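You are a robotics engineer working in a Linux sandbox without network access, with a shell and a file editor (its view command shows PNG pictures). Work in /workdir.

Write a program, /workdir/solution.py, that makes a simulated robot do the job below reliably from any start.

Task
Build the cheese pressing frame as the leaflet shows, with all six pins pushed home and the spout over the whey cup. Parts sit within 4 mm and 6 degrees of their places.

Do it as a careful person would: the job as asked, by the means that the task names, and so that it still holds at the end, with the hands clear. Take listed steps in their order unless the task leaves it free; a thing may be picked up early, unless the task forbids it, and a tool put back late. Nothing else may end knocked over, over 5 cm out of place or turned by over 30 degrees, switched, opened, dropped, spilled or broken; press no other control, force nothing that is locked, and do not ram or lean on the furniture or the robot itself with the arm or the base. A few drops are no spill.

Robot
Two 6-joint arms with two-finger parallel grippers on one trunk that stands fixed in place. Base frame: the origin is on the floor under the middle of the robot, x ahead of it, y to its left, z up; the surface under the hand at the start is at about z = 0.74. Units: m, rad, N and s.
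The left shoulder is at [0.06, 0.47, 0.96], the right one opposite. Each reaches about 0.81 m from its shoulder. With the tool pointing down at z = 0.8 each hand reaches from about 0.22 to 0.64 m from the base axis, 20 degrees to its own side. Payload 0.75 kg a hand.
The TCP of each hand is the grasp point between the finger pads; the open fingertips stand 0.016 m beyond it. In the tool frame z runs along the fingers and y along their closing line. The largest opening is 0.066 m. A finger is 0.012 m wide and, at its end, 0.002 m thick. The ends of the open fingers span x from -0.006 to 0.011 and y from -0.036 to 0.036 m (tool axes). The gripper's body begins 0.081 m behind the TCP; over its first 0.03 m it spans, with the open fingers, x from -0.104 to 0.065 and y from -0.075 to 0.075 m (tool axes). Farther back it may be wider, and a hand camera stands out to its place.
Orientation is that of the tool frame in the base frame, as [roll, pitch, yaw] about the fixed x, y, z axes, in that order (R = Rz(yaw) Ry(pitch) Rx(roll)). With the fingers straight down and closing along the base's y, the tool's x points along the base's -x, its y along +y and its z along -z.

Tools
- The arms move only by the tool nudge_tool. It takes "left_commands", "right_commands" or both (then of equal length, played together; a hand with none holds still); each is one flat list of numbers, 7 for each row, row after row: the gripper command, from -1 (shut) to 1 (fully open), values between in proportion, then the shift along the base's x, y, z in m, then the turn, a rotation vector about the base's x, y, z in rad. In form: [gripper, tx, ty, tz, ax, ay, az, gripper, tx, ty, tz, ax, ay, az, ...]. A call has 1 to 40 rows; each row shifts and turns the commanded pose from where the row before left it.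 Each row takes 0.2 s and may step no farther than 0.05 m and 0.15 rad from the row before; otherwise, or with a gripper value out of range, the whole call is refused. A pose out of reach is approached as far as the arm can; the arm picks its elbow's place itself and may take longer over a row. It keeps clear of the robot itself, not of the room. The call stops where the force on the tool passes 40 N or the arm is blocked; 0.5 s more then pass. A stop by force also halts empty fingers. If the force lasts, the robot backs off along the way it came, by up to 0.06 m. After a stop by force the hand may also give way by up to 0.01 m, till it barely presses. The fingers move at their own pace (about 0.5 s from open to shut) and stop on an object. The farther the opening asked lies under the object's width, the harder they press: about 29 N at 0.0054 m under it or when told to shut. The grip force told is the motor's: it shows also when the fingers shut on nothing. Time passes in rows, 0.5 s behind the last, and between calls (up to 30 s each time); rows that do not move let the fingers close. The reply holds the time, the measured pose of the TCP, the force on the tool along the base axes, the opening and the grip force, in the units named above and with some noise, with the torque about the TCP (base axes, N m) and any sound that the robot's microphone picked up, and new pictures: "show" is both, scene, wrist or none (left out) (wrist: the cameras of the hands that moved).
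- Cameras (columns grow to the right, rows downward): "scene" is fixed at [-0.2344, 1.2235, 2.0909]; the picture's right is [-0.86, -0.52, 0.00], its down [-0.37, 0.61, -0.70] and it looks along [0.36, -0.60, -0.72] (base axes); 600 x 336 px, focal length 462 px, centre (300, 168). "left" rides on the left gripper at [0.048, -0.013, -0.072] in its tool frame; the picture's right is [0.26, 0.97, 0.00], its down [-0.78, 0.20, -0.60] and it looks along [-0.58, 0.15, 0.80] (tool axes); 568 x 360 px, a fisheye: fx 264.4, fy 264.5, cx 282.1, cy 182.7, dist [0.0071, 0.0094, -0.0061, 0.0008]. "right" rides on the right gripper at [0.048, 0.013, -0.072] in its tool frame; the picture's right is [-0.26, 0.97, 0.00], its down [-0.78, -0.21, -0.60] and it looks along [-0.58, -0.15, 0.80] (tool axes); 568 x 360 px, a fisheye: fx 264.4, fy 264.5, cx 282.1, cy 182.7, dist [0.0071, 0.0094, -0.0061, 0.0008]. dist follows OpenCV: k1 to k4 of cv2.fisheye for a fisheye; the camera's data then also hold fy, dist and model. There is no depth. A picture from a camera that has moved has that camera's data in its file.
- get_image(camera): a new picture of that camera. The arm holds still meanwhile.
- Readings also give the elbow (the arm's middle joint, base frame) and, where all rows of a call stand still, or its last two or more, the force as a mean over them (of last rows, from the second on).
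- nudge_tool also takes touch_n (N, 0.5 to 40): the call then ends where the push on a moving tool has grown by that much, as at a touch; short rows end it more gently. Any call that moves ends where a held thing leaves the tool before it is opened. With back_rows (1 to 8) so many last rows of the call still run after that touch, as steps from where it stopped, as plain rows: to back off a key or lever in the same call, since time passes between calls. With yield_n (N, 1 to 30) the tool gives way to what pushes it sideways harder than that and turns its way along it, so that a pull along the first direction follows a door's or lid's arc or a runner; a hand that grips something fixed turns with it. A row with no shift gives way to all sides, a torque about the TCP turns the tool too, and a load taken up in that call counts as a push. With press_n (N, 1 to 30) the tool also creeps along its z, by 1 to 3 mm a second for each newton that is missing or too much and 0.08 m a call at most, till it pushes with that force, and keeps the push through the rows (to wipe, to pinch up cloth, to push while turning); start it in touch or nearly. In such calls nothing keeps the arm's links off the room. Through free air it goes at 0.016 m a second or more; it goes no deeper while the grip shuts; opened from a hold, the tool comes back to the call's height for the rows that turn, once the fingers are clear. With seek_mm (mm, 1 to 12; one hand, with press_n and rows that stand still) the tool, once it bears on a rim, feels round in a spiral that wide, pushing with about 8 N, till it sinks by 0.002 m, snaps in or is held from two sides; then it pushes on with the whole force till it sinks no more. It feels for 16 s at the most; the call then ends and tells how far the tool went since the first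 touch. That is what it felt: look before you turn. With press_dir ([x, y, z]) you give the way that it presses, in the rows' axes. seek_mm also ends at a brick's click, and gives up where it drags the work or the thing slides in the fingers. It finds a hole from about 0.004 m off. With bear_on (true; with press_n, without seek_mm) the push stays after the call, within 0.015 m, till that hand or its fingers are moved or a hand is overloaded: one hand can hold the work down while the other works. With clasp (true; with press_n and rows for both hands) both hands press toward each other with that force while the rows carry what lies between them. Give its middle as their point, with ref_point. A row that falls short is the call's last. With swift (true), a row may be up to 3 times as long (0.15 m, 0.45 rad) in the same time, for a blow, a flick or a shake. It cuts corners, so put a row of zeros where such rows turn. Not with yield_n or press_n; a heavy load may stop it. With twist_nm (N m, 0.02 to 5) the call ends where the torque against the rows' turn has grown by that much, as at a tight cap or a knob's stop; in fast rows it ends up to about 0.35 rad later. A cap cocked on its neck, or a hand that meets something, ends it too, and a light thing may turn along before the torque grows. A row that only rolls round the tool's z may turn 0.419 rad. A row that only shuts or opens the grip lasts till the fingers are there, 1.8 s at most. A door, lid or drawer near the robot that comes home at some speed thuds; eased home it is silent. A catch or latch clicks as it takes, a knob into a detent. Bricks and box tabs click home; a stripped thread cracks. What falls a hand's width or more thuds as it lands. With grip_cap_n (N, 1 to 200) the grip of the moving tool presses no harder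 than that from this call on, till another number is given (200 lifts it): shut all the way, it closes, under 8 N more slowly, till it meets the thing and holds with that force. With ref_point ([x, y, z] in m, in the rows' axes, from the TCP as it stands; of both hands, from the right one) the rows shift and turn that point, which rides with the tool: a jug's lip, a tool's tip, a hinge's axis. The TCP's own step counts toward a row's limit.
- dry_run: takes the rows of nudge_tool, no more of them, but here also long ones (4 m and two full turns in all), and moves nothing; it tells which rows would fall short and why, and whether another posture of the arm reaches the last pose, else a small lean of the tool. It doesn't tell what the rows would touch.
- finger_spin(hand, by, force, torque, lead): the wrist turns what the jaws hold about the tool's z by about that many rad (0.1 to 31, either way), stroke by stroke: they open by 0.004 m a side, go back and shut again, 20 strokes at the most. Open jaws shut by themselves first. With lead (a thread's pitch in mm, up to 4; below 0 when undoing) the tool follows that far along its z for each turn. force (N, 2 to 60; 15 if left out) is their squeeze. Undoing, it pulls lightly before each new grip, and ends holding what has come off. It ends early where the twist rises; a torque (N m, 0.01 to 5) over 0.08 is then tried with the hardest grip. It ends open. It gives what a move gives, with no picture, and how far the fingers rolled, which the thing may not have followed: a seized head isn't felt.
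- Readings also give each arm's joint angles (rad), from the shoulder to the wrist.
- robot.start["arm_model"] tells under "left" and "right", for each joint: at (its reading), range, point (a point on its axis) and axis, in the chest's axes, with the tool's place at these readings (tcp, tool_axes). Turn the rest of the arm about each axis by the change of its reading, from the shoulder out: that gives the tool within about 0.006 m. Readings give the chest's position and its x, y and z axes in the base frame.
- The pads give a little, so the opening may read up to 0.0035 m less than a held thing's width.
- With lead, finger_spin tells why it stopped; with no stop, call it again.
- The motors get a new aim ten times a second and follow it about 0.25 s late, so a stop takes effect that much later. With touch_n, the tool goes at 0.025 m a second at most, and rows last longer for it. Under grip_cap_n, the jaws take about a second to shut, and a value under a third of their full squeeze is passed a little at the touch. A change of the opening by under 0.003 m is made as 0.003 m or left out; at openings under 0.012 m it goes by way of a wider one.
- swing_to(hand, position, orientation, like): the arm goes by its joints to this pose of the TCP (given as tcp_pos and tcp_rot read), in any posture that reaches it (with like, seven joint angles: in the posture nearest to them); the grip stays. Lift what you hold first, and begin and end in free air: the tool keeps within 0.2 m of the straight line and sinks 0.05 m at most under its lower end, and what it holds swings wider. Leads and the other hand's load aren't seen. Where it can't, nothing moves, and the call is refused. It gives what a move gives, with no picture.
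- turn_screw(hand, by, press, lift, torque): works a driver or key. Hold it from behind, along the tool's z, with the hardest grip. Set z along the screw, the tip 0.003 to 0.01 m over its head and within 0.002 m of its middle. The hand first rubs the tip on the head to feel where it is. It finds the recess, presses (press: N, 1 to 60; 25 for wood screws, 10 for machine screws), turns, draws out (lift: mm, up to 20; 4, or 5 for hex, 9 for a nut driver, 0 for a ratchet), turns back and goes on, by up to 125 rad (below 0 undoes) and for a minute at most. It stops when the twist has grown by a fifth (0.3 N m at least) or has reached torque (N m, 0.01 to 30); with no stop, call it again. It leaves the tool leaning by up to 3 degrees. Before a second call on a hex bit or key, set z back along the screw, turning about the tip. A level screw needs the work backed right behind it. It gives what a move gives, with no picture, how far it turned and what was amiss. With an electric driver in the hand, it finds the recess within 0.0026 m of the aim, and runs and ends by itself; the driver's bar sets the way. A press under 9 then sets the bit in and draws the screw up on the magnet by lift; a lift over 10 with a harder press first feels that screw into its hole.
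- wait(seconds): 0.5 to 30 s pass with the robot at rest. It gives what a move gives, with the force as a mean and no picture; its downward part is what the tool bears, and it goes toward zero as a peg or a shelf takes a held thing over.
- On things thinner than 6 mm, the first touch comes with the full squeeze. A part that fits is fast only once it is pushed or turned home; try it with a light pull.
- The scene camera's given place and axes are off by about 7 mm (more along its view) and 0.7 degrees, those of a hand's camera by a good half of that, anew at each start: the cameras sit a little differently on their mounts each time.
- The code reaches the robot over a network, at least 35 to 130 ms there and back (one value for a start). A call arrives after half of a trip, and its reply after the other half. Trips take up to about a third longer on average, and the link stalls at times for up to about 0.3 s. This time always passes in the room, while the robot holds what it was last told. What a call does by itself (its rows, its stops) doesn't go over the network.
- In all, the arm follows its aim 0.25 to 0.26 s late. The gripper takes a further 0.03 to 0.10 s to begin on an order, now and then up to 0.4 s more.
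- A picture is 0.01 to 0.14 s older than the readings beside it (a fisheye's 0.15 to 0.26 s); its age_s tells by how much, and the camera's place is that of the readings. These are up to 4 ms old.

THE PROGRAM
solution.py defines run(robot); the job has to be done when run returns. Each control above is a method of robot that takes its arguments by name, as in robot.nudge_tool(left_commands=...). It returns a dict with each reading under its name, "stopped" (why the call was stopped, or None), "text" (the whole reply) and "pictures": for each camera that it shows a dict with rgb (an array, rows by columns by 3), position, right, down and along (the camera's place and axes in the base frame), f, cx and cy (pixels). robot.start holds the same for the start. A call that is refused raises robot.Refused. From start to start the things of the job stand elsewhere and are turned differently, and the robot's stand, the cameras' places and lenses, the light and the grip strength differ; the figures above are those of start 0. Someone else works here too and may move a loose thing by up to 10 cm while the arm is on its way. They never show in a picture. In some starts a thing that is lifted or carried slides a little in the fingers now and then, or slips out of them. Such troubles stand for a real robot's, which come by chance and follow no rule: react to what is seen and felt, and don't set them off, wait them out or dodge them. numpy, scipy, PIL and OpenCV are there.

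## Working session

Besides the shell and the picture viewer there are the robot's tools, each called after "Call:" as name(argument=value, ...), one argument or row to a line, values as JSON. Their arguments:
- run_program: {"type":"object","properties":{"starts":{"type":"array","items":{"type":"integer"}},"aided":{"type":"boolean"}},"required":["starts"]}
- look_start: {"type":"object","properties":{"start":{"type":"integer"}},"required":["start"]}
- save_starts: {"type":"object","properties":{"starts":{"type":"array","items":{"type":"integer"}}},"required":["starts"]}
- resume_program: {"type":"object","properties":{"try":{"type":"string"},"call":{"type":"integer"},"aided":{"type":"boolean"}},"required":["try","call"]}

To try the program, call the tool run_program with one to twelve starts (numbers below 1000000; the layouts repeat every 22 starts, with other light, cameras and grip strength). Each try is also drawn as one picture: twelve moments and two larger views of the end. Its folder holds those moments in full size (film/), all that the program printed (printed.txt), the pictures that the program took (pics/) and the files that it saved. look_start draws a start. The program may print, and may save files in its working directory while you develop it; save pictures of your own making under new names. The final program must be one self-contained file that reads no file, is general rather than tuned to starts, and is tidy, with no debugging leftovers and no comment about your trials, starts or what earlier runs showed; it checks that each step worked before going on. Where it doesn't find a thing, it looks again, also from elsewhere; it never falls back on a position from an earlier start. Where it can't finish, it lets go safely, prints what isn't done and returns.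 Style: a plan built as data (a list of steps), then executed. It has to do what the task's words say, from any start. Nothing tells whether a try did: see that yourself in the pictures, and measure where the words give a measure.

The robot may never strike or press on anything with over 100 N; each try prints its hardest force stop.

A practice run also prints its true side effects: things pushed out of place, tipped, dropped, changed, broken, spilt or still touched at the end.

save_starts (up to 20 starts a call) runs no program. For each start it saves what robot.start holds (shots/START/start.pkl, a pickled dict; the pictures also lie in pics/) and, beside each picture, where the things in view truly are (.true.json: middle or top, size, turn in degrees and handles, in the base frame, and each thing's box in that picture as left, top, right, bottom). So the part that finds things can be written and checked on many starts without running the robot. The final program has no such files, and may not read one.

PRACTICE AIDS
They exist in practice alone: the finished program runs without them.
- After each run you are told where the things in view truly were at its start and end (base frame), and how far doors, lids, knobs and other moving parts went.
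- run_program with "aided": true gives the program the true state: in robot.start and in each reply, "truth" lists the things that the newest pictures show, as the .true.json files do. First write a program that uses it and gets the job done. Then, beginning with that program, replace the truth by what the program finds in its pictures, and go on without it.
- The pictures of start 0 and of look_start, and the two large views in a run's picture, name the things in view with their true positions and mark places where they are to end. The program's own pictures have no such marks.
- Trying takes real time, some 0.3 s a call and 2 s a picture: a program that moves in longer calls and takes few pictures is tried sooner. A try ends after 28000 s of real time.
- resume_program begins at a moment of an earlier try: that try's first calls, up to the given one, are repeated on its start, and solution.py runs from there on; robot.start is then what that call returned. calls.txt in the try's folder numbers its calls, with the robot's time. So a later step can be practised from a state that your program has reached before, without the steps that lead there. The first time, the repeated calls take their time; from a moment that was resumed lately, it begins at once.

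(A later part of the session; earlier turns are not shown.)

```bash
cd /workdir; wc -l src/*.py; ls; ls dev
```

```text
   130 src/a_geom.py
   160 src/b_shape.py
    40 src/c_hand.py
   234 src/d_view.py
   163 src/e_parts.py
    62 src/f_arm.py
   255 src/g_belief.py
   308 src/h_finder.py
   115 src/i_grips.py
   161 src/j_scene.py
   300 src/k_planner.py
   217 src/l_motion.py
    80 src/m_plan.py
   146 src/n_lookout.py
   312 src/o_fitter.py
   201 src/p_workshop.py
  2884 total
dev
pics
runs
shots
solution.py
src
start0
v
ana1.py
ba.py
band.py
base0.py
base1.py
bel22.pkl
bel23.pkl
bel24.pkl
bel25.pkl
bel26.pkl
bel27.pkl
bel28.pkl
bel29.pkl
bel30.pkl
bel31.pkl
bel32.pkl
bel33.pkl
bel34.pkl
bel35.pkl
bel36.pkl
bel37.pkl
bel38.pkl
bel39.pkl
bel40.pkl
bel41.pkl
bias.py
build.py
camu.py
core.py
diag.py
ed.py
entries.py
fing.py
fing0.py
fing1.py
fit1.pkl
fit1.py
fit2.pkl
fit2.py
fit3.pkl
fit3.py
fol.py
kin0.py
lg.py
models.py
near.py
offl.py
par.sh
pins.py
plan0.py
plan1.py
stiff.py
surv.py
survey.py
survey_solution.py
t.py
t2.py
tail.py
tcp.py
tim.py
tmap.py
tr.sh
why.py
x1.py
x2.py
x3.py
x4.py
x5.py
x6.py
```

```bash
cd /workdir; cat src/m_plan.py src/p_workshop.py
```

```text
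# ---------------------------------------------------------------- the leaflet's steps

@dataclass
class Mouth:
    """An opening of a mate and the point of the part that goes into it, each in its own frame, and how deep (all in mm)."""
    mate: str
    at: tuple
    tip: tuple
    depth: float


@dataclass
class Step:
    """Fits a kind of part, from then on known by its name, into one or two mouths (the outer one first).

    During a helped step the right hand holds the lever up.
    """
    name: str
    kind: str
    mouths: tuple
    way: tuple = (0, 0, 1)
    helped: bool = False


def seat_step(kind, *mouths):
    return Step(kind, kind, mouths)


def pin_step(name, *holes, helped=False):
    """Each hole is given by its part and its place on that part's near face."""
    return Step(name, "pin", tuple(Mouth(mate, at, (40, 0, 0), 40 - at[0] + holes[0][1][0]) for mate, at in holes), (-1, 0, 0), helped)


FOOT = (0, 0, 0)
PLAN = [
    seat_step("short post", Mouth("base", (0, -85, 56), FOOT, 36)),
    seat_step("tall post", Mouth("base", (0, 85, 56), FOOT, 36)),
    pin_step("right socket pin", ("base", (-16.5, -85, 42))),
    pin_step("left socket pin", ("base", (-16.5, 85, 42))),
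    seat_step("cup", Mouth("base", (-96.7, 0, 9), FOOT, 6)),
    seat_step("dish", Mouth("base", (0, 0, 26), FOOT, 6)),
    seat_step("mould", Mouth("dish", (0, 0, 8.2), FOOT, 4.2)),
    seat_step("follower", Mouth("mould", (0, 0, 59.9), FOOT, 18)),
    seat_step("guide bar", Mouth("tall post", (0, 0, 194.6), (0, 85, 0.2), 79.8), Mouth("short post", (0, 0, 154.8), (0, -85, 0.2), 40)),
    pin_step("right bar pin", ("short post", (-10.6, 0, 142.2))),
    pin_step("left bar pin", ("tall post", (-10.6, 0, 142.2))),
    seat_step("plunger", Mouth("guide bar", (0, 0, 17.6), FOOT, 56.3)),
    seat_step("lever", Mouth("plunger", (0, -9.7, 118.8), (0, -9.7, 0), 25.5), Mouth("tall post", (0, -10.6, 194.6), (0, 74.4, 0), 12.3)),
    pin_step("pivot pin", ("tall post", (-10.6, 0, 180.6)), helped=True),
    pin_step("plunger pin", ("plunger", (-9.7, 0, 104)), ("lever", (-5.4, 0, 10.8))),
    seat_step("peg", Mouth("lever", (0, -150.2, 20.6), FOOT, 15.2)),
    seat_step("large weight", Mouth("peg", (0, 0, 80.5), FOOT, 61.5)),
    seat_step("middling weight", Mouth("peg", (0, 0, 80.5), FOOT, 45.5)),
    seat_step("small weight", Mouth("peg", (0, 0, 80.5), FOOT, 29.5)),
]

# Without a pin the lever lies tipped, and so it is put in. For its pin it is raised till it bears on the tall post alone.
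TIPPED = next(step for step in PLAN if step.name == "lever")
RAISED, LEVEL = (seat_step("lever", Mouth("plunger", (0, 0, 118.8), (0, 0, 10.8), depth), Mouth("tall post", (0, 0, 194.6), (0, 85, 10.8), 14))
                 for depth in (9.6, 14))


def seat_of(step, poses, mates=(), height=0.0, anchor=None):
    """The berth of a step's part, given the poses of the parts before it by name.

    With a height it is that far out of its seat, and with an anchor exactly in line with that mouth.
    """
    rotation = poses[step.mouths[0].mate if len(step.mouths) == 1 else "base"][:3, :3]
    way, ends = np.array(step.way, float), []
    for mouth in step.mouths:
        inside = mouth.depth * MM - height
        ends.append(carry(poses[mouth.mate], np.array(mouth.at) * MM - way * max(inside, 0)) + rotation @ way * max(-inside, 0))
    ends, tips = np.array(ends), np.array([mouth.tip for mouth in step.mouths]) * MM
    if (tips != tips[0]).any():
        rotation = turn(np.cross(unit(rotation @ (tips[1] - tips[0])), unit(ends[1] - ends[0]))) @ rotation
    origins = ends - tips @ rotation.T
    origin = origins[[anchor is None or mouth.tip == anchor.tip for mouth in step.mouths]].mean(0)
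    return Berth(frame(origin, rotation), rotation @ way, step.mouths[0].depth * MM, mates)


# ---------------------------------------------------------------- working through the plan

class Workshop(Fitter):
    """Chooses the next move toward the plan's first open step, and sorts out what goes wrong on the way."""

    TRIES = 16

    def open_steps(self):
        return [step for step in PLAN if step.name not in self.parts]

    def loose(self):
        return [thing for thing in self.belief.things if not (thing.lost or thing.kind in FIXED or thing in self.parts.values())]

    def neighbours(self, bodies, within):
        """The loose things near some bodies, the nearest first."""
        gaps = {thing: min(body.shape.distance(carry(inverse(body.pose) @ thing.pose, part_skin(thing.kind))).min() for body in bodies)
                for thing in self.loose() if not thing.holder}
        return sorted((thing for thing in gaps if gaps[thing] < within), key=gaps.get)

    def berth_of(self, thing):
        """Where a loose thing is: on the table, or some way into a seat."""
        for step in self.open_steps():
            if step.kind == thing.kind and not thing.holder and self.engaged(thing, step):
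                return replace(self.seat(step), pose=thing.pose, depth=step.mouths[0].depth * MM - self.height(thing, step))
        return Berth(thing.pose)

    def fittings(self, planner, step):
        """The holds that can fit a step's part."""
        return {side: served for side, served in planner.fittings(self.seat(step)).items() if side == "left" or not step.helped}

    def plan(self, step, without=(), ghosts=()):
        """The best move that brings a part nearer to the step's seat."""
        things = [thing for thing in self.loose() if thing.kind == step.kind and thing not in without]
        things = [thing for thing in things if thing.holder] or [thing for thing in things if self.engaged(thing, step)] or things
        planners = [Planner(self.belief, thing, without, ghosts, self.berth_of(thing)) for thing in things]
        if not planners:
            return NO_MOVE
        fittings = self.fittings(planners[0], step)
        move = min((planner.direct(fittings) for planner in planners), key=cost_of)
        if move.cost > RELAY_COST + 0.8 and not planners[0].berth.mates and any(fittings.values()):
            planner = min(planners, key=Planner.ease)
            move = min(move, planner.relay(fittings), key=cost_of)
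            if move.pick is None:
                move = planner.pass_on(easiest(fittings).side)
        return move

    def clearing(self, thing, without=(), shunned=()):
        """A move that takes a loose thing away from the frame and from some other bodies."""
        centres = [self.parts["base"].pose[:3, 3]] + [carry(body.pose, body.shape.ball[0]) for body in shunned]

        def dislike(places):
            return sum(4 * np.clip(1 - np.linalg.norm((places - centre)[:, :2], axis=1) / 0.24, 0, 1) for centre in centres)

        planner = Planner(self.belief, thing, without, berth=self.berth_of(thing))
        fittings = self.fittings(planner, next(step for step in self.open_steps() if step.kind == thing.kind))
        move = planner.relay(fittings, dislike) if any(fittings.values()) else NO_MOVE
        return move if move.pick else planner.relay(None, dislike)

    def unblocked(self, plan, bodies):
        """The move that a plan gives or, where that is poor, one that clears away a neighbour of these bodies first."""
        move = plan(())
        if move.cost < POOR or any(thing.holder for thing in self.loose()):
            return move
        near = self.neighbours(bodies, 0.07)[:5]
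        for without in [(thing,) for thing in near] + [near] * (len(near) > 1):
            freed = plan(without).cost + len(without) - 1
            for blocker in without:
                if freed + RELAY_COST < move.cost:
                    clearing = self.clearing(blocker, shunned=bodies)
                    move = min(move, replace(clearing, cost=clearing.cost + freed), key=cost_of)
        return move

    def rescue(self, step):
        """A move that saves a loose thing from being shut in by the step's part, if one would be."""
        ghost = Body(SHAPES[step.kind], self.seat(step).pose)
        for thing in self.neighbours([Body(ghost.shape, frame([*ghost.pose[:2, 3], TABLE], ghost.pose[:3, :3]))], 0.13):
            if thing.kind != step.kind:
                later = Planner(self.belief, thing, ghosts=[(side, ghost) for side in SIDES]).ease()
                if later > POOR - RELAY_COST and Planner(self.belief, thing).ease() < later - 1:
                    move = self.clearing(thing)
                    if move.pick:
                        return move
        return None

    def next_move(self, step):
        """The next move toward a step. Before the lever is held up, its hole is cleared and a pin laid ready for the left hand."""
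        move, ghosts = None if any(map(self.belief.held, SIDES)) else self.rescue(step), []
        if move:
            return move
        if step.helped and not self.parts["lever"].holder:
            for thing in self.loose():
                if thing.kind == step.kind and not thing.holder and self.engaged(thing, step):
                    return self.clearing(thing)
            ghosts = [("left", Body(SHAPES["steadying hand"], self.seat(LEVEL).pose))]
        bodies = [Body(thing.shape, thing.pose) for thing in self.loose() if thing.kind == step.kind and not thing.holder]
        return self.unblocked(lambda without: self.plan(step, without, ghosts), bodies + [Body(SHAPES[step.kind], self.seat(step).pose)])

    def advance(self, step):
        """Makes one move toward a step."""
        belief = self.belief
        carried = next((thing for thing in self.loose() if thing.holder), None)
        if not carried:
            for kind in sorted({thing.kind for thing in belief.things if thing.lost}):
                self.find(kind, False)
        if not any(map(belief.held, SIDES)) and all(thing.kind != step.kind for thing in self.loose()):
            self.find(step.kind)
        move = self.next_move(step) if not carried or carried.kind == step.kind else NO_MOVE
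        if carried and not move.pick:
            move = self.clearing(carried)
        lever = self.parts["lever"] if step.helped else None
        if not move.pick:
            if lever and lever.holder:
                self.lower(lever, TIPPED)
            raise Setback(f"there is no way to bring the {step.kind}")
        if lever and not lever.holder and not move.spot:
            return self.hold_up(lever)
        if not move.thing.holder:
            self.take(move.thing, move.pick, self.berth_of(move.thing) if move.spot or not self.engaged(move.thing, step) else None)
        if move.spot:
            return self.put(move.thing, move.spot)
        self.fit(move.thing, step)
        if lever:
            self.test_pivot(lever, step)

    def test_pivot(self, lever, step):
        """Lets go of the lever, which stays level only if the pin has gone through it. If it has not, the step is open again."""
        try:
            self.lower(lever, LEVEL)
        except Setback:
            del self.parts[step.name]
            if self.engaged(lever, TIPPED):
                self.parts["lever"] = lever
            raise

    def recover(self):
        """Takes stock of what the hands hold. What has shifted in the fingers will be set down and taken anew."""
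        for side, hand in self.hands.items():
            thing = self.belief.held(side)
            if thing:
                thing.pose = thing.pose @ max(GRIPS[thing.kind][1], key=lambda turned: np.trace((thing.pose @ turned @ thing.grip.tool)[:3, :3]))
                hand.jaws(0.0)
                if hand.limb.gap < 1 * MM:
                    self.belief.detach(thing, spread(0.05, 1.0))
                    thing.lost = True
                    self.parts = {name: part for name, part in self.parts.items() if part is not thing}
                elif not self.holding(thing):
                    thing.grip = replace(thing.grip, width=hand.limb.gap + 1 * MM, makeshift=True)

    def work(self):
        """Carries out the open steps in their order."""
        tries = collections.Counter()
        while self.open_steps():
            step = self.open_steps()[0]
            tries[step.name] += 1
            if tries[step.name] > self.TRIES:
                raise Hopeless(f"the {step.name} could not be fitted")
            try:
                self.advance(step)
            except Setback as setback:
                print(f"{step.name}: {setback}")
                self.recover()

    def recheck(self):
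        """Looks at each pin once more, since the later work may have shaken it out a little."""
        for step in PLAN:
            if step.kind == "pin":
                thing = self.parts[step.name]
                try:
                    self.finish(self.hands[self.nearer(thing.pose[:3, 3])], thing, step, 1 * MM, ((2, 1), (2.8, 4), (3.3, 7)))
                except Setback as setback:
                    print(f"{step.name}, at the last check: {setback}")

    def prepare(self):
        self.survey()
        self.parts["base"] = self.belief.of_kind("base")[0]

    def withdraw(self):
        """Sets down what the hands still hold, and takes them clear of the work."""
        for side, hand in self.hands.items():
            with contextlib.suppress(Setback):
                thing = self.belief.held(side)
                if thing:
                    move = Planner(self.belief, thing).relay() if thing not in self.parts.values() else NO_MOVE
                    if move.spot:
                        self.put(thing, move.spot)
                    else:
                        self.let_go(thing, np.zeros((6, 6)))
                hand.park()


def run(robot):
    shop = Workshop(robot)
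    try:
        shop.prepare()
        shop.work()
        shop.recheck()
    except Hopeless as trouble:
        print(f"Stopped, since {trouble}. Not done: {', '.join(step.name for step in shop.open_steps())}.")
    shop.withdraw()
```

```bash
cd /workdir; cat src/o_fitter.py
```

```text
# ---------------------------------------------------------------- handling parts

class Fitter(Lookout):
    """The skills that take a part, set it down and fit it."""

    SQUEEZE = {"cup": 14}

    def __init__(self, robot):
        super().__init__(robot)
        self.parts = {}     # what is in its place, by name

    def poses(self):
        """Where each part is, or will be once it is fitted."""
        poses = {name: self.belief.pose(thing) for name, thing in self.parts.items()}
        for step in PLAN:
            if step.name not in poses:
                poses[step.name] = seat_of(step, poses).pose
        return poses

    def seat(self, step, height=0.0, anchor=None):
        return seat_of(step, self.poses(), tuple(self.parts.values()), height, anchor)

    def sight(self, side, thing):
        """Looks at a loose thing, which has to be about where it was thought to be."""
        before = thing.pose
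        self.belief.loosen(thing, spread([0.7 * MM, 0.7 * MM, 0.2 * MM], [0.2 * DEG, 0.2 * DEG, 1 * DEG]))
        shown = self.look(side).get(thing)
        moved = farthest(thing.shape, before, thing.pose)
        if shown is False and not thing.fitted or moved > 8 * MM:
            thing.lost = shown is False and (thing.lost or moved < 2 * MM)
            raise Setback(f"the {thing.kind} is not where it was")
        return shown

    def holding(self, thing):
        gap = self.belief.limbs[thing.holder].gap
        return max(thing.grip.width - 4.5 * MM, 1 * MM) < gap < thing.grip.width + (7 if thing.grip.makeshift else 3) * MM

    def check_grip(self, thing):
        if not self.holding(thing):
            raise Setback(f"the jaws stand at {self.belief.limbs[thing.holder].gap / MM:.1f} mm on the {thing.kind}")

    def take(self, thing, pick, berth=None):
        """Grips a part, and draws it out of its berth if that is given."""
        belief, hand, grip = self.belief, self.use(pick.side), pick.grip

        def grasp():
            return thing.pose @ pick.symmetry @ grip.tool

        hand.travel_to(backed(grasp(), BACK_OFF))
        roomy = Scene(belief, hand.side).room(hand.limb.joints + hand.limb.offsets, MAX_GAP)[1] > 3 * MM
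        if roomy and hand.opening < MAX_GAP:
            hand.jaws(MAX_GAP)
        shown = self.sight(hand.side, thing)
        hand.jaws(pick.gap)
        hand.glide(backed(grasp(), 22 * MM))
        if not (self.sight(hand.side, thing) or shown or thing.fitted):
            thing.lost = True
            raise Setback(f"the {thing.kind} does not show")
        hand.glide(backed(grasp(), 12 * MM))
        for back in (5 * MM, 0):
            goal = backed(grasp(), back)
            hand.steer(goal, carry(goal, grip.pad), goal[:3, 2])
        hand.jaws(0.0, grip_cap_n=self.SQUEEZE.get(thing.kind, 200))
        thing.pose, fitted = thing.pose @ pick.symmetry, thing.fitted
        belief.attach(thing, hand.side, grip)
        if not self.holding(thing):
            thing.fitted = fitted
            self.let_go(thing, KINDS[thing.kind].doubt(4 * MM), pick.gap)
            raise Setback(f"the jaws have not caught the {thing.kind}")
        if berth:
            hand.glide(shifted(hand.limb.tool(), (berth.depth + STAND_OFF) * berth.way))
            self.check_grip(thing)
        self.watch(thing)

    def watch(self, thing, slip=1.0, side=None):
        """Looks how a part sits in the fingers now, with the same hand unless a side is given."""
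        tool = self.belief.limbs[thing.holder].tool()
        back = leverage(carry(tool, thing.grip.pad), self.belief.pose(thing)[:3, 3])
        swinging = spread(0, (0, 0, 2.5 * DEG * (thing.kind == "dish")), self.belief.pose(thing)[:3, :3])
        sliding = back @ (spread(np.array([1, 0.15, 1]) * MM, np.array([0.3, 2, 0.3]) * DEG, tool[:3, :3]) + swinging) @ back.T
        self.belief.loosen(thing, slip ** 2 * sliding)
        return self.look(side or thing.holder, slacks={thing: 36 * sliding}).get(thing)

    def tool_for(self, thing, pose):
        return pose @ inverse(thing.pose)

    def bring(self, thing, berth):
        """Carries a held part to where it stands off from a berth."""
        hand = self.use(thing.holder)
        for _ in range(3):
            grip = replace(thing.grip, tool=inverse(thing.pose))
            hold = holds(Scene(self.belief, hand.side, alone=True), thing.kind, berth, [grip], False).get(grip)
            if hold is None:
                raise Setback(f"the {thing.kind} cannot be placed as it is held")
            before = thing.pose = thing.pose @ inverse(hold.symmetry)
            hand.travel_to(self.tool_for(thing, shifted(berth.pose, (berth.depth + STAND_OFF) * berth.way)))
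            self.check_grip(thing)
            self.watch(thing, 2.0)
            if farthest(thing.shape, before, thing.pose) < 6 * MM:
                return

    def let_go(self, thing, cov, opening=None):
        hand = self.hands[thing.holder]
        self.belief.detach(thing, cov)
        hand.jaws(opening or opening_for(thing.grip.width))
        hand.glide(backed(hand.limb.tool(), BACK_OFF))
        return hand

    def put(self, thing, spot):
        """Sets a held part down on the table."""
        hand = self.hands[thing.holder]
        self.bring(thing, spot)
        hand.glide(self.tool_for(thing, shifted(spot.pose, 8 * MM * EZ)))
        bodies = Body(thing.shape, self.belief.pose(thing)), self.belief.hand_bodies(hand.side)[0]
        lowest = min(carry(body.pose, body.shape.skeleton)[:, 2].min() for body in bodies)
        hand.push(shifted(hand.limb.tool(), (TABLE - lowest) * EZ), -0.7 * EZ)
        hand.relax()
        self.let_go(thing, KINDS[thing.kind].doubt(2 * MM) + spread(1 * MM, 1 * DEG))
        self.look(hand.side)

    def height(self, thing, step, mouth=None):
        """How far a part stands out from its seat: on the whole, or at one mouth."""
        seat, tips = self.seat(step), np.array([one.tip for one in step.mouths if mouth in (None, one)]) * MM
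        return ((carry(self.belief.pose(thing), tips) - carry(seat.pose, tips)) @ seat.way).mean()

    def line(self, thing, step, mouth, aside=np.zeros(3)):
        """For any height, the tool's pose that holds a part in line with a mouth, and where the part's tip is then."""
        def at(height):
            pose = shifted(self.seat(step, height, mouth).pose, aside)
            return self.tool_for(thing, pose), carry(pose, np.array(mouth.tip) * MM)

        return at

    def enter(self, thing, step, mouth):
        """Lines a part up with a mouth and starts it in. Where it meets the rim, it tries a little to each side, against its slip first."""
        hand, depth, way, pin = self.hands[thing.holder], mouth.depth * MM, self.seat(step).way, thing.kind == "pin"
        over, inside = depth + (4 if pin else 3) * MM, max(depth - (15 if pin else 8) * MM, -1 * MM)
        enough, outer, slip = min(inside + 4 * MM, (depth + inside) / 2), step.mouths[0].depth * MM, np.zeros(3)
        for attempt, (back, aside) in enumerate(((0, 0), (1, 0), (0, 1), (0, -1), (-1, 0), (0, 0))):
            line = self.line(thing, step, mouth, (aside * np.cross(way, slip) - back * slip) * (2 if pin else 0.9) * MM)
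            ready = line(over)[0]
            run_up = hand.run_up(ready, 12 * MM * way) if mouth is step.mouths[0] else min(10 * MM, (outer - over) / 2.5) * way
            hand.glide(shifted(ready, run_up), 4 * MM)
            self.watch(thing, 1.0 if attempt else 0.5)
            if step.helped:
                self.steady(self.parts["lever"])
            hand.close_in(*line(over), way, (0.45, 0.55, 1), (0.9 if pin else 0.65) * MM)
            height = hand.slide(line, way, inside, 4 if pin else 2.5, pin)
            if thing.kind == "lever":
                self.watch(thing, 1.5)      # it turns in the jaws sooner than the arm gives way
            elif height > enough and attempt and depth > 10 * MM and not pin:
                hand.relax()
                hand.seek(-way, 8)
            height = self.height(thing, step, mouth)
            if height < enough:
                return
            if not attempt:
                slip = unit(-hand.miss(*line(height)))
            hand.relax()
            self.unsettle()
        hand.glide(shifted(hand.limb.tool(), (outer + STAND_OFF - height) * way))
        thing.grip = replace(thing.grip, makeshift=True)
        raise Setback(f"the {thing.kind} does not go in")

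    def hold_up(self, lever):
        """Takes the tipped lever in the right hand and raises it, while the left hand's camera looks on."""
        planner, grips, raised = Planner(self.belief, lever), {"right": steadying_grips()}, replace(self.seat(RAISED), depth=-20 * MM)
        pick = cheapest(planner.serve(replace(raised, pose=lever.pose), True, grips), planner.serve(raised, False, grips))[1]
        if pick is None:
            raise Setback("the right hand cannot get at the lever")
        self.take(lever, pick)
        self.inspect("left", carry(raised.pose, [0, 0.05, 0.01]), 0.2, 20, axis=FRONT)
        self.steady(lever)

    def steady(self, lever):
        """Brings the hole of the lever that is held up in line with the post's, as the left hand's camera sees it."""
        hand, line = self.hands["right"], self.line(lever, RAISED, RAISED.mouths[-1])
        with contextlib.suppress(Setback):
            for slack in (1, 1, 1.2, 1.4, 1.7, 2.2):
                miss, droop = hand.miss(*line(0)), step_to(hand.limb.tool(), line(0)[0])[3]
                if abs(miss[1]) < slack * MM and -1.3 * slack * MM < miss[2] < 3 * MM and droop > -2 * DEG:
                    return
                if abs(droop) > 1 * DEG:
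                    hand.push(line(2 * MM)[0], -0.1 * EZ)
                hand.close_in(*line(-1 * MM), EX, (), 0.7 * MM)
                self.watch(lever, 1.0, "left")
        self.lower(lever, TIPPED)
        raise Setback("the lever does not line up with the post")

    def lower(self, lever, step):
        """Lets the lever down, and lets go of it. The step tells how it should lie then."""
        with contextlib.suppress(Setback):
            self.hands["right"].push(self.tool_for(lever, self.seat(step, 2 * MM).pose), -0.1 * EZ)
        self.release(lever, step)

    def unsettle(self):
        """The parts have some play in their seats, and may have shifted at a touch."""
        for part in self.parts.values():
            if part.kind != "base":
                self.belief.loosen(part, spread([0.3 * MM, 0.3 * MM, 0.1 * MM], 0.5 * DEG))

    def engaged(self, thing, step):
        """Whether a part is well inside its outer mouth."""
        height, mouth = self.height(thing, step), step.mouths[0]
        tip = np.array(mouth.tip) * MM
        seat = self.seat(step, height)
        aside = np.cross(carry(self.belief.pose(thing), tip) - carry(seat.pose, tip), seat.way)
        return -8 * MM < height < (mouth.depth - 6) * MM and mouth.depth > 10 and np.linalg.norm(aside) < 5 * MM

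    def fit(self, thing, step):
        """Brings a held part into its seat, mouth by mouth."""
        hand, seat = self.hands[thing.holder], self.seat(step)
        if self.engaged(thing, step):
            thing.pose = thing.pose @ max(GRIPS[thing.kind][1], key=lambda turned: np.sum((self.belief.pose(thing) @ turned * seat.pose)[:3, :3]))
        else:
            self.bring(thing, seat)
        pin = thing.kind == "pin"
        for mouth, following in zip(step.mouths, step.mouths[1:] + (None,)):
            if self.height(thing, step, mouth) > mouth.depth * MM - 3 * MM:
                self.enter(thing, step, mouth)
            goal = (following.depth + 20 if following else 0.5 if pin else -1) * MM
            if self.height(thing, step) > goal + 2.5 * MM:
                hand.slide(self.line(thing, step, mouth), seat.way, goal, 7, pin, 1.2 * MM)
        self.release(thing, step)

    def release(self, thing, step):
        """Lets go of a part in its seat."""
        self.parts.pop(step.name, None)
        self.hands[thing.holder].relax()
        height = max(self.height(thing, step), 0) * (thing.kind == "pin")
        hand = self.let_go(thing, np.zeros((6, 6)))
        self.unsettle()
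        thing.fitted = True
        self.finish(hand, thing, step, height)

    def finish(self, hand, thing, step, height, pokes=((1.6, 1), (2.5, 4), (3, 7))):
        """Makes sure that a part is in its seat. A pin that stands out by more than a limit (mm) is poked with the force beside it."""
        sure = self.review(hand, thing, step, height)
        for limit, force in pokes:
            if thing.kind == "pin" and self.engaged(thing, step) and (not sure or self.height(thing, step) > limit * MM):
                self.review(self.poke(thing, step, force), thing, step, 1 * MM)
                sure = True
        if self.flaw(thing, step) > 1:
            raise Setback(f"the {thing.kind} is not in its place")
        self.parts[step.name] = thing

    def poke(self, thing, step, force):
        """Pushes a pin home by its knob, with the fingers shut."""
        seat, out = self.seat(step), max(self.height(thing, step), 0)
        end = carry(seat.pose, KNOB_END)
        side, home = prod(self.belief, thing, end, seat, out + 14 * MM)
        if side is None:
            raise Setback("no fingertip can get at the pin")
        hand = self.use(side)

        def line(height):
            return shifted(home, height * seat.way), end + height * seat.way

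        hand.jaws(0.0)
        hand.travel_to(line(out + 14 * MM)[0])
        self.look(side)
        hand.close_in(*line(out + 4 * MM), seat.way, (0.6, 1), 1.5 * MM)
        hand.slide(line, seat.way, -(2 + force) * MM, force, True)
        hand.relax()
        hand.steer(*line(10 * MM), seat.way)
        hand.glide(backed(hand.limb.tool(), 40 * MM))
        hand.jaws(0.5 * MAX_GAP)
        self.unsettle()
        return hand

    def flaw(self, thing, step):
        """How far a part is from its seat, as a share of what will do."""
        seat, centre = self.seat(step).pose @ (SAG if thing.kind == "pin" else np.eye(4)), thing.shape.ball[0]
        angle = turn_of(thing.pose[:3, :3] @ seat[:3, :3].T)
        if len(GRIPS[thing.kind][1]) > 2:
            angle = np.cross(angle, seat[:3, 0 if thing.kind == "pin" else 2])
        shift = np.linalg.norm(carry(thing.pose, centre) - carry(seat, centre))
        return max(shift / (3.5 * MM), np.linalg.norm(angle) / ((7 if thing.kind == "pin" else 4) * DEG))

    def outlook(self, hand, thing):
        """The side, the direction and the leeway (degrees) of the view that best shows whether a part is in its seat."""
        if thing.kind == "lever":
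            return self.nearer(thing.pose[:3, 3] + 0.1 * EY), FRONT, 20
        if thing.kind == "pin":
            return hand.side, unit(EZ - 0.7 * hand.limb.chain.sign * EY), 18
        return hand.side, EZ, 25 if thing.kind == "dish" else 55

    def review(self, hand, thing, step, height):
        """Looks at a part that should stand out from its seat by about a height. If it is not there, it is searched for."""
        seat, tried, (pin, dish, lever) = self.seat(step, height), [], (thing.kind == kind for kind in ("pin", "dish", "lever"))
        pose = seat.pose @ (SAG if pin else np.eye(4))
        axes, target = np.column_stack([*across(seat.way), seat.way]), carry(pose, SPOUT if dish else thing.shape.ball[0])
        doubt = spread(np.array([0.6, 0.6, 2]) * MM, np.array([1.5, 1.5, 6 if dish else 1.5]) * DEG, axes)
        self.belief.tie(thing, self.parts[step.mouths[0].mate], pose, doubt + lever * spread((0, 2 * MM, 0), (5 * DEG, 0, 0)))
        slack, anew = spread(np.array([2, 2, 8]) * MM, 4 * DEG, axes), pin or dish or lever
        shown = None if anew else self.look(hand.side, slacks={thing: slack}).get(thing)
        for count in range(2 + anew):
            if not shown or not pin and 1 < self.flaw(thing, step) < 2:
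                side, axis, within = self.outlook(hand, thing)
                seen = self.inspect(side, target, 0.15 + thing.shape.ball[1], within, tried, axis, slacks={thing: (1 + count) * slack})
                if not shown and seen.get(thing) is not None:
                    shown = seen[thing]
        if shown is False:
            thing.lost = True
            self.find(thing.kind)
            if not thing.lost:
                raise Setback(f"the {thing.kind} has dropped out of its place")
            thing.lost = False
            print(f"{step.name}: it does not show clearly in its place, and lies nowhere else")
        return shown
```

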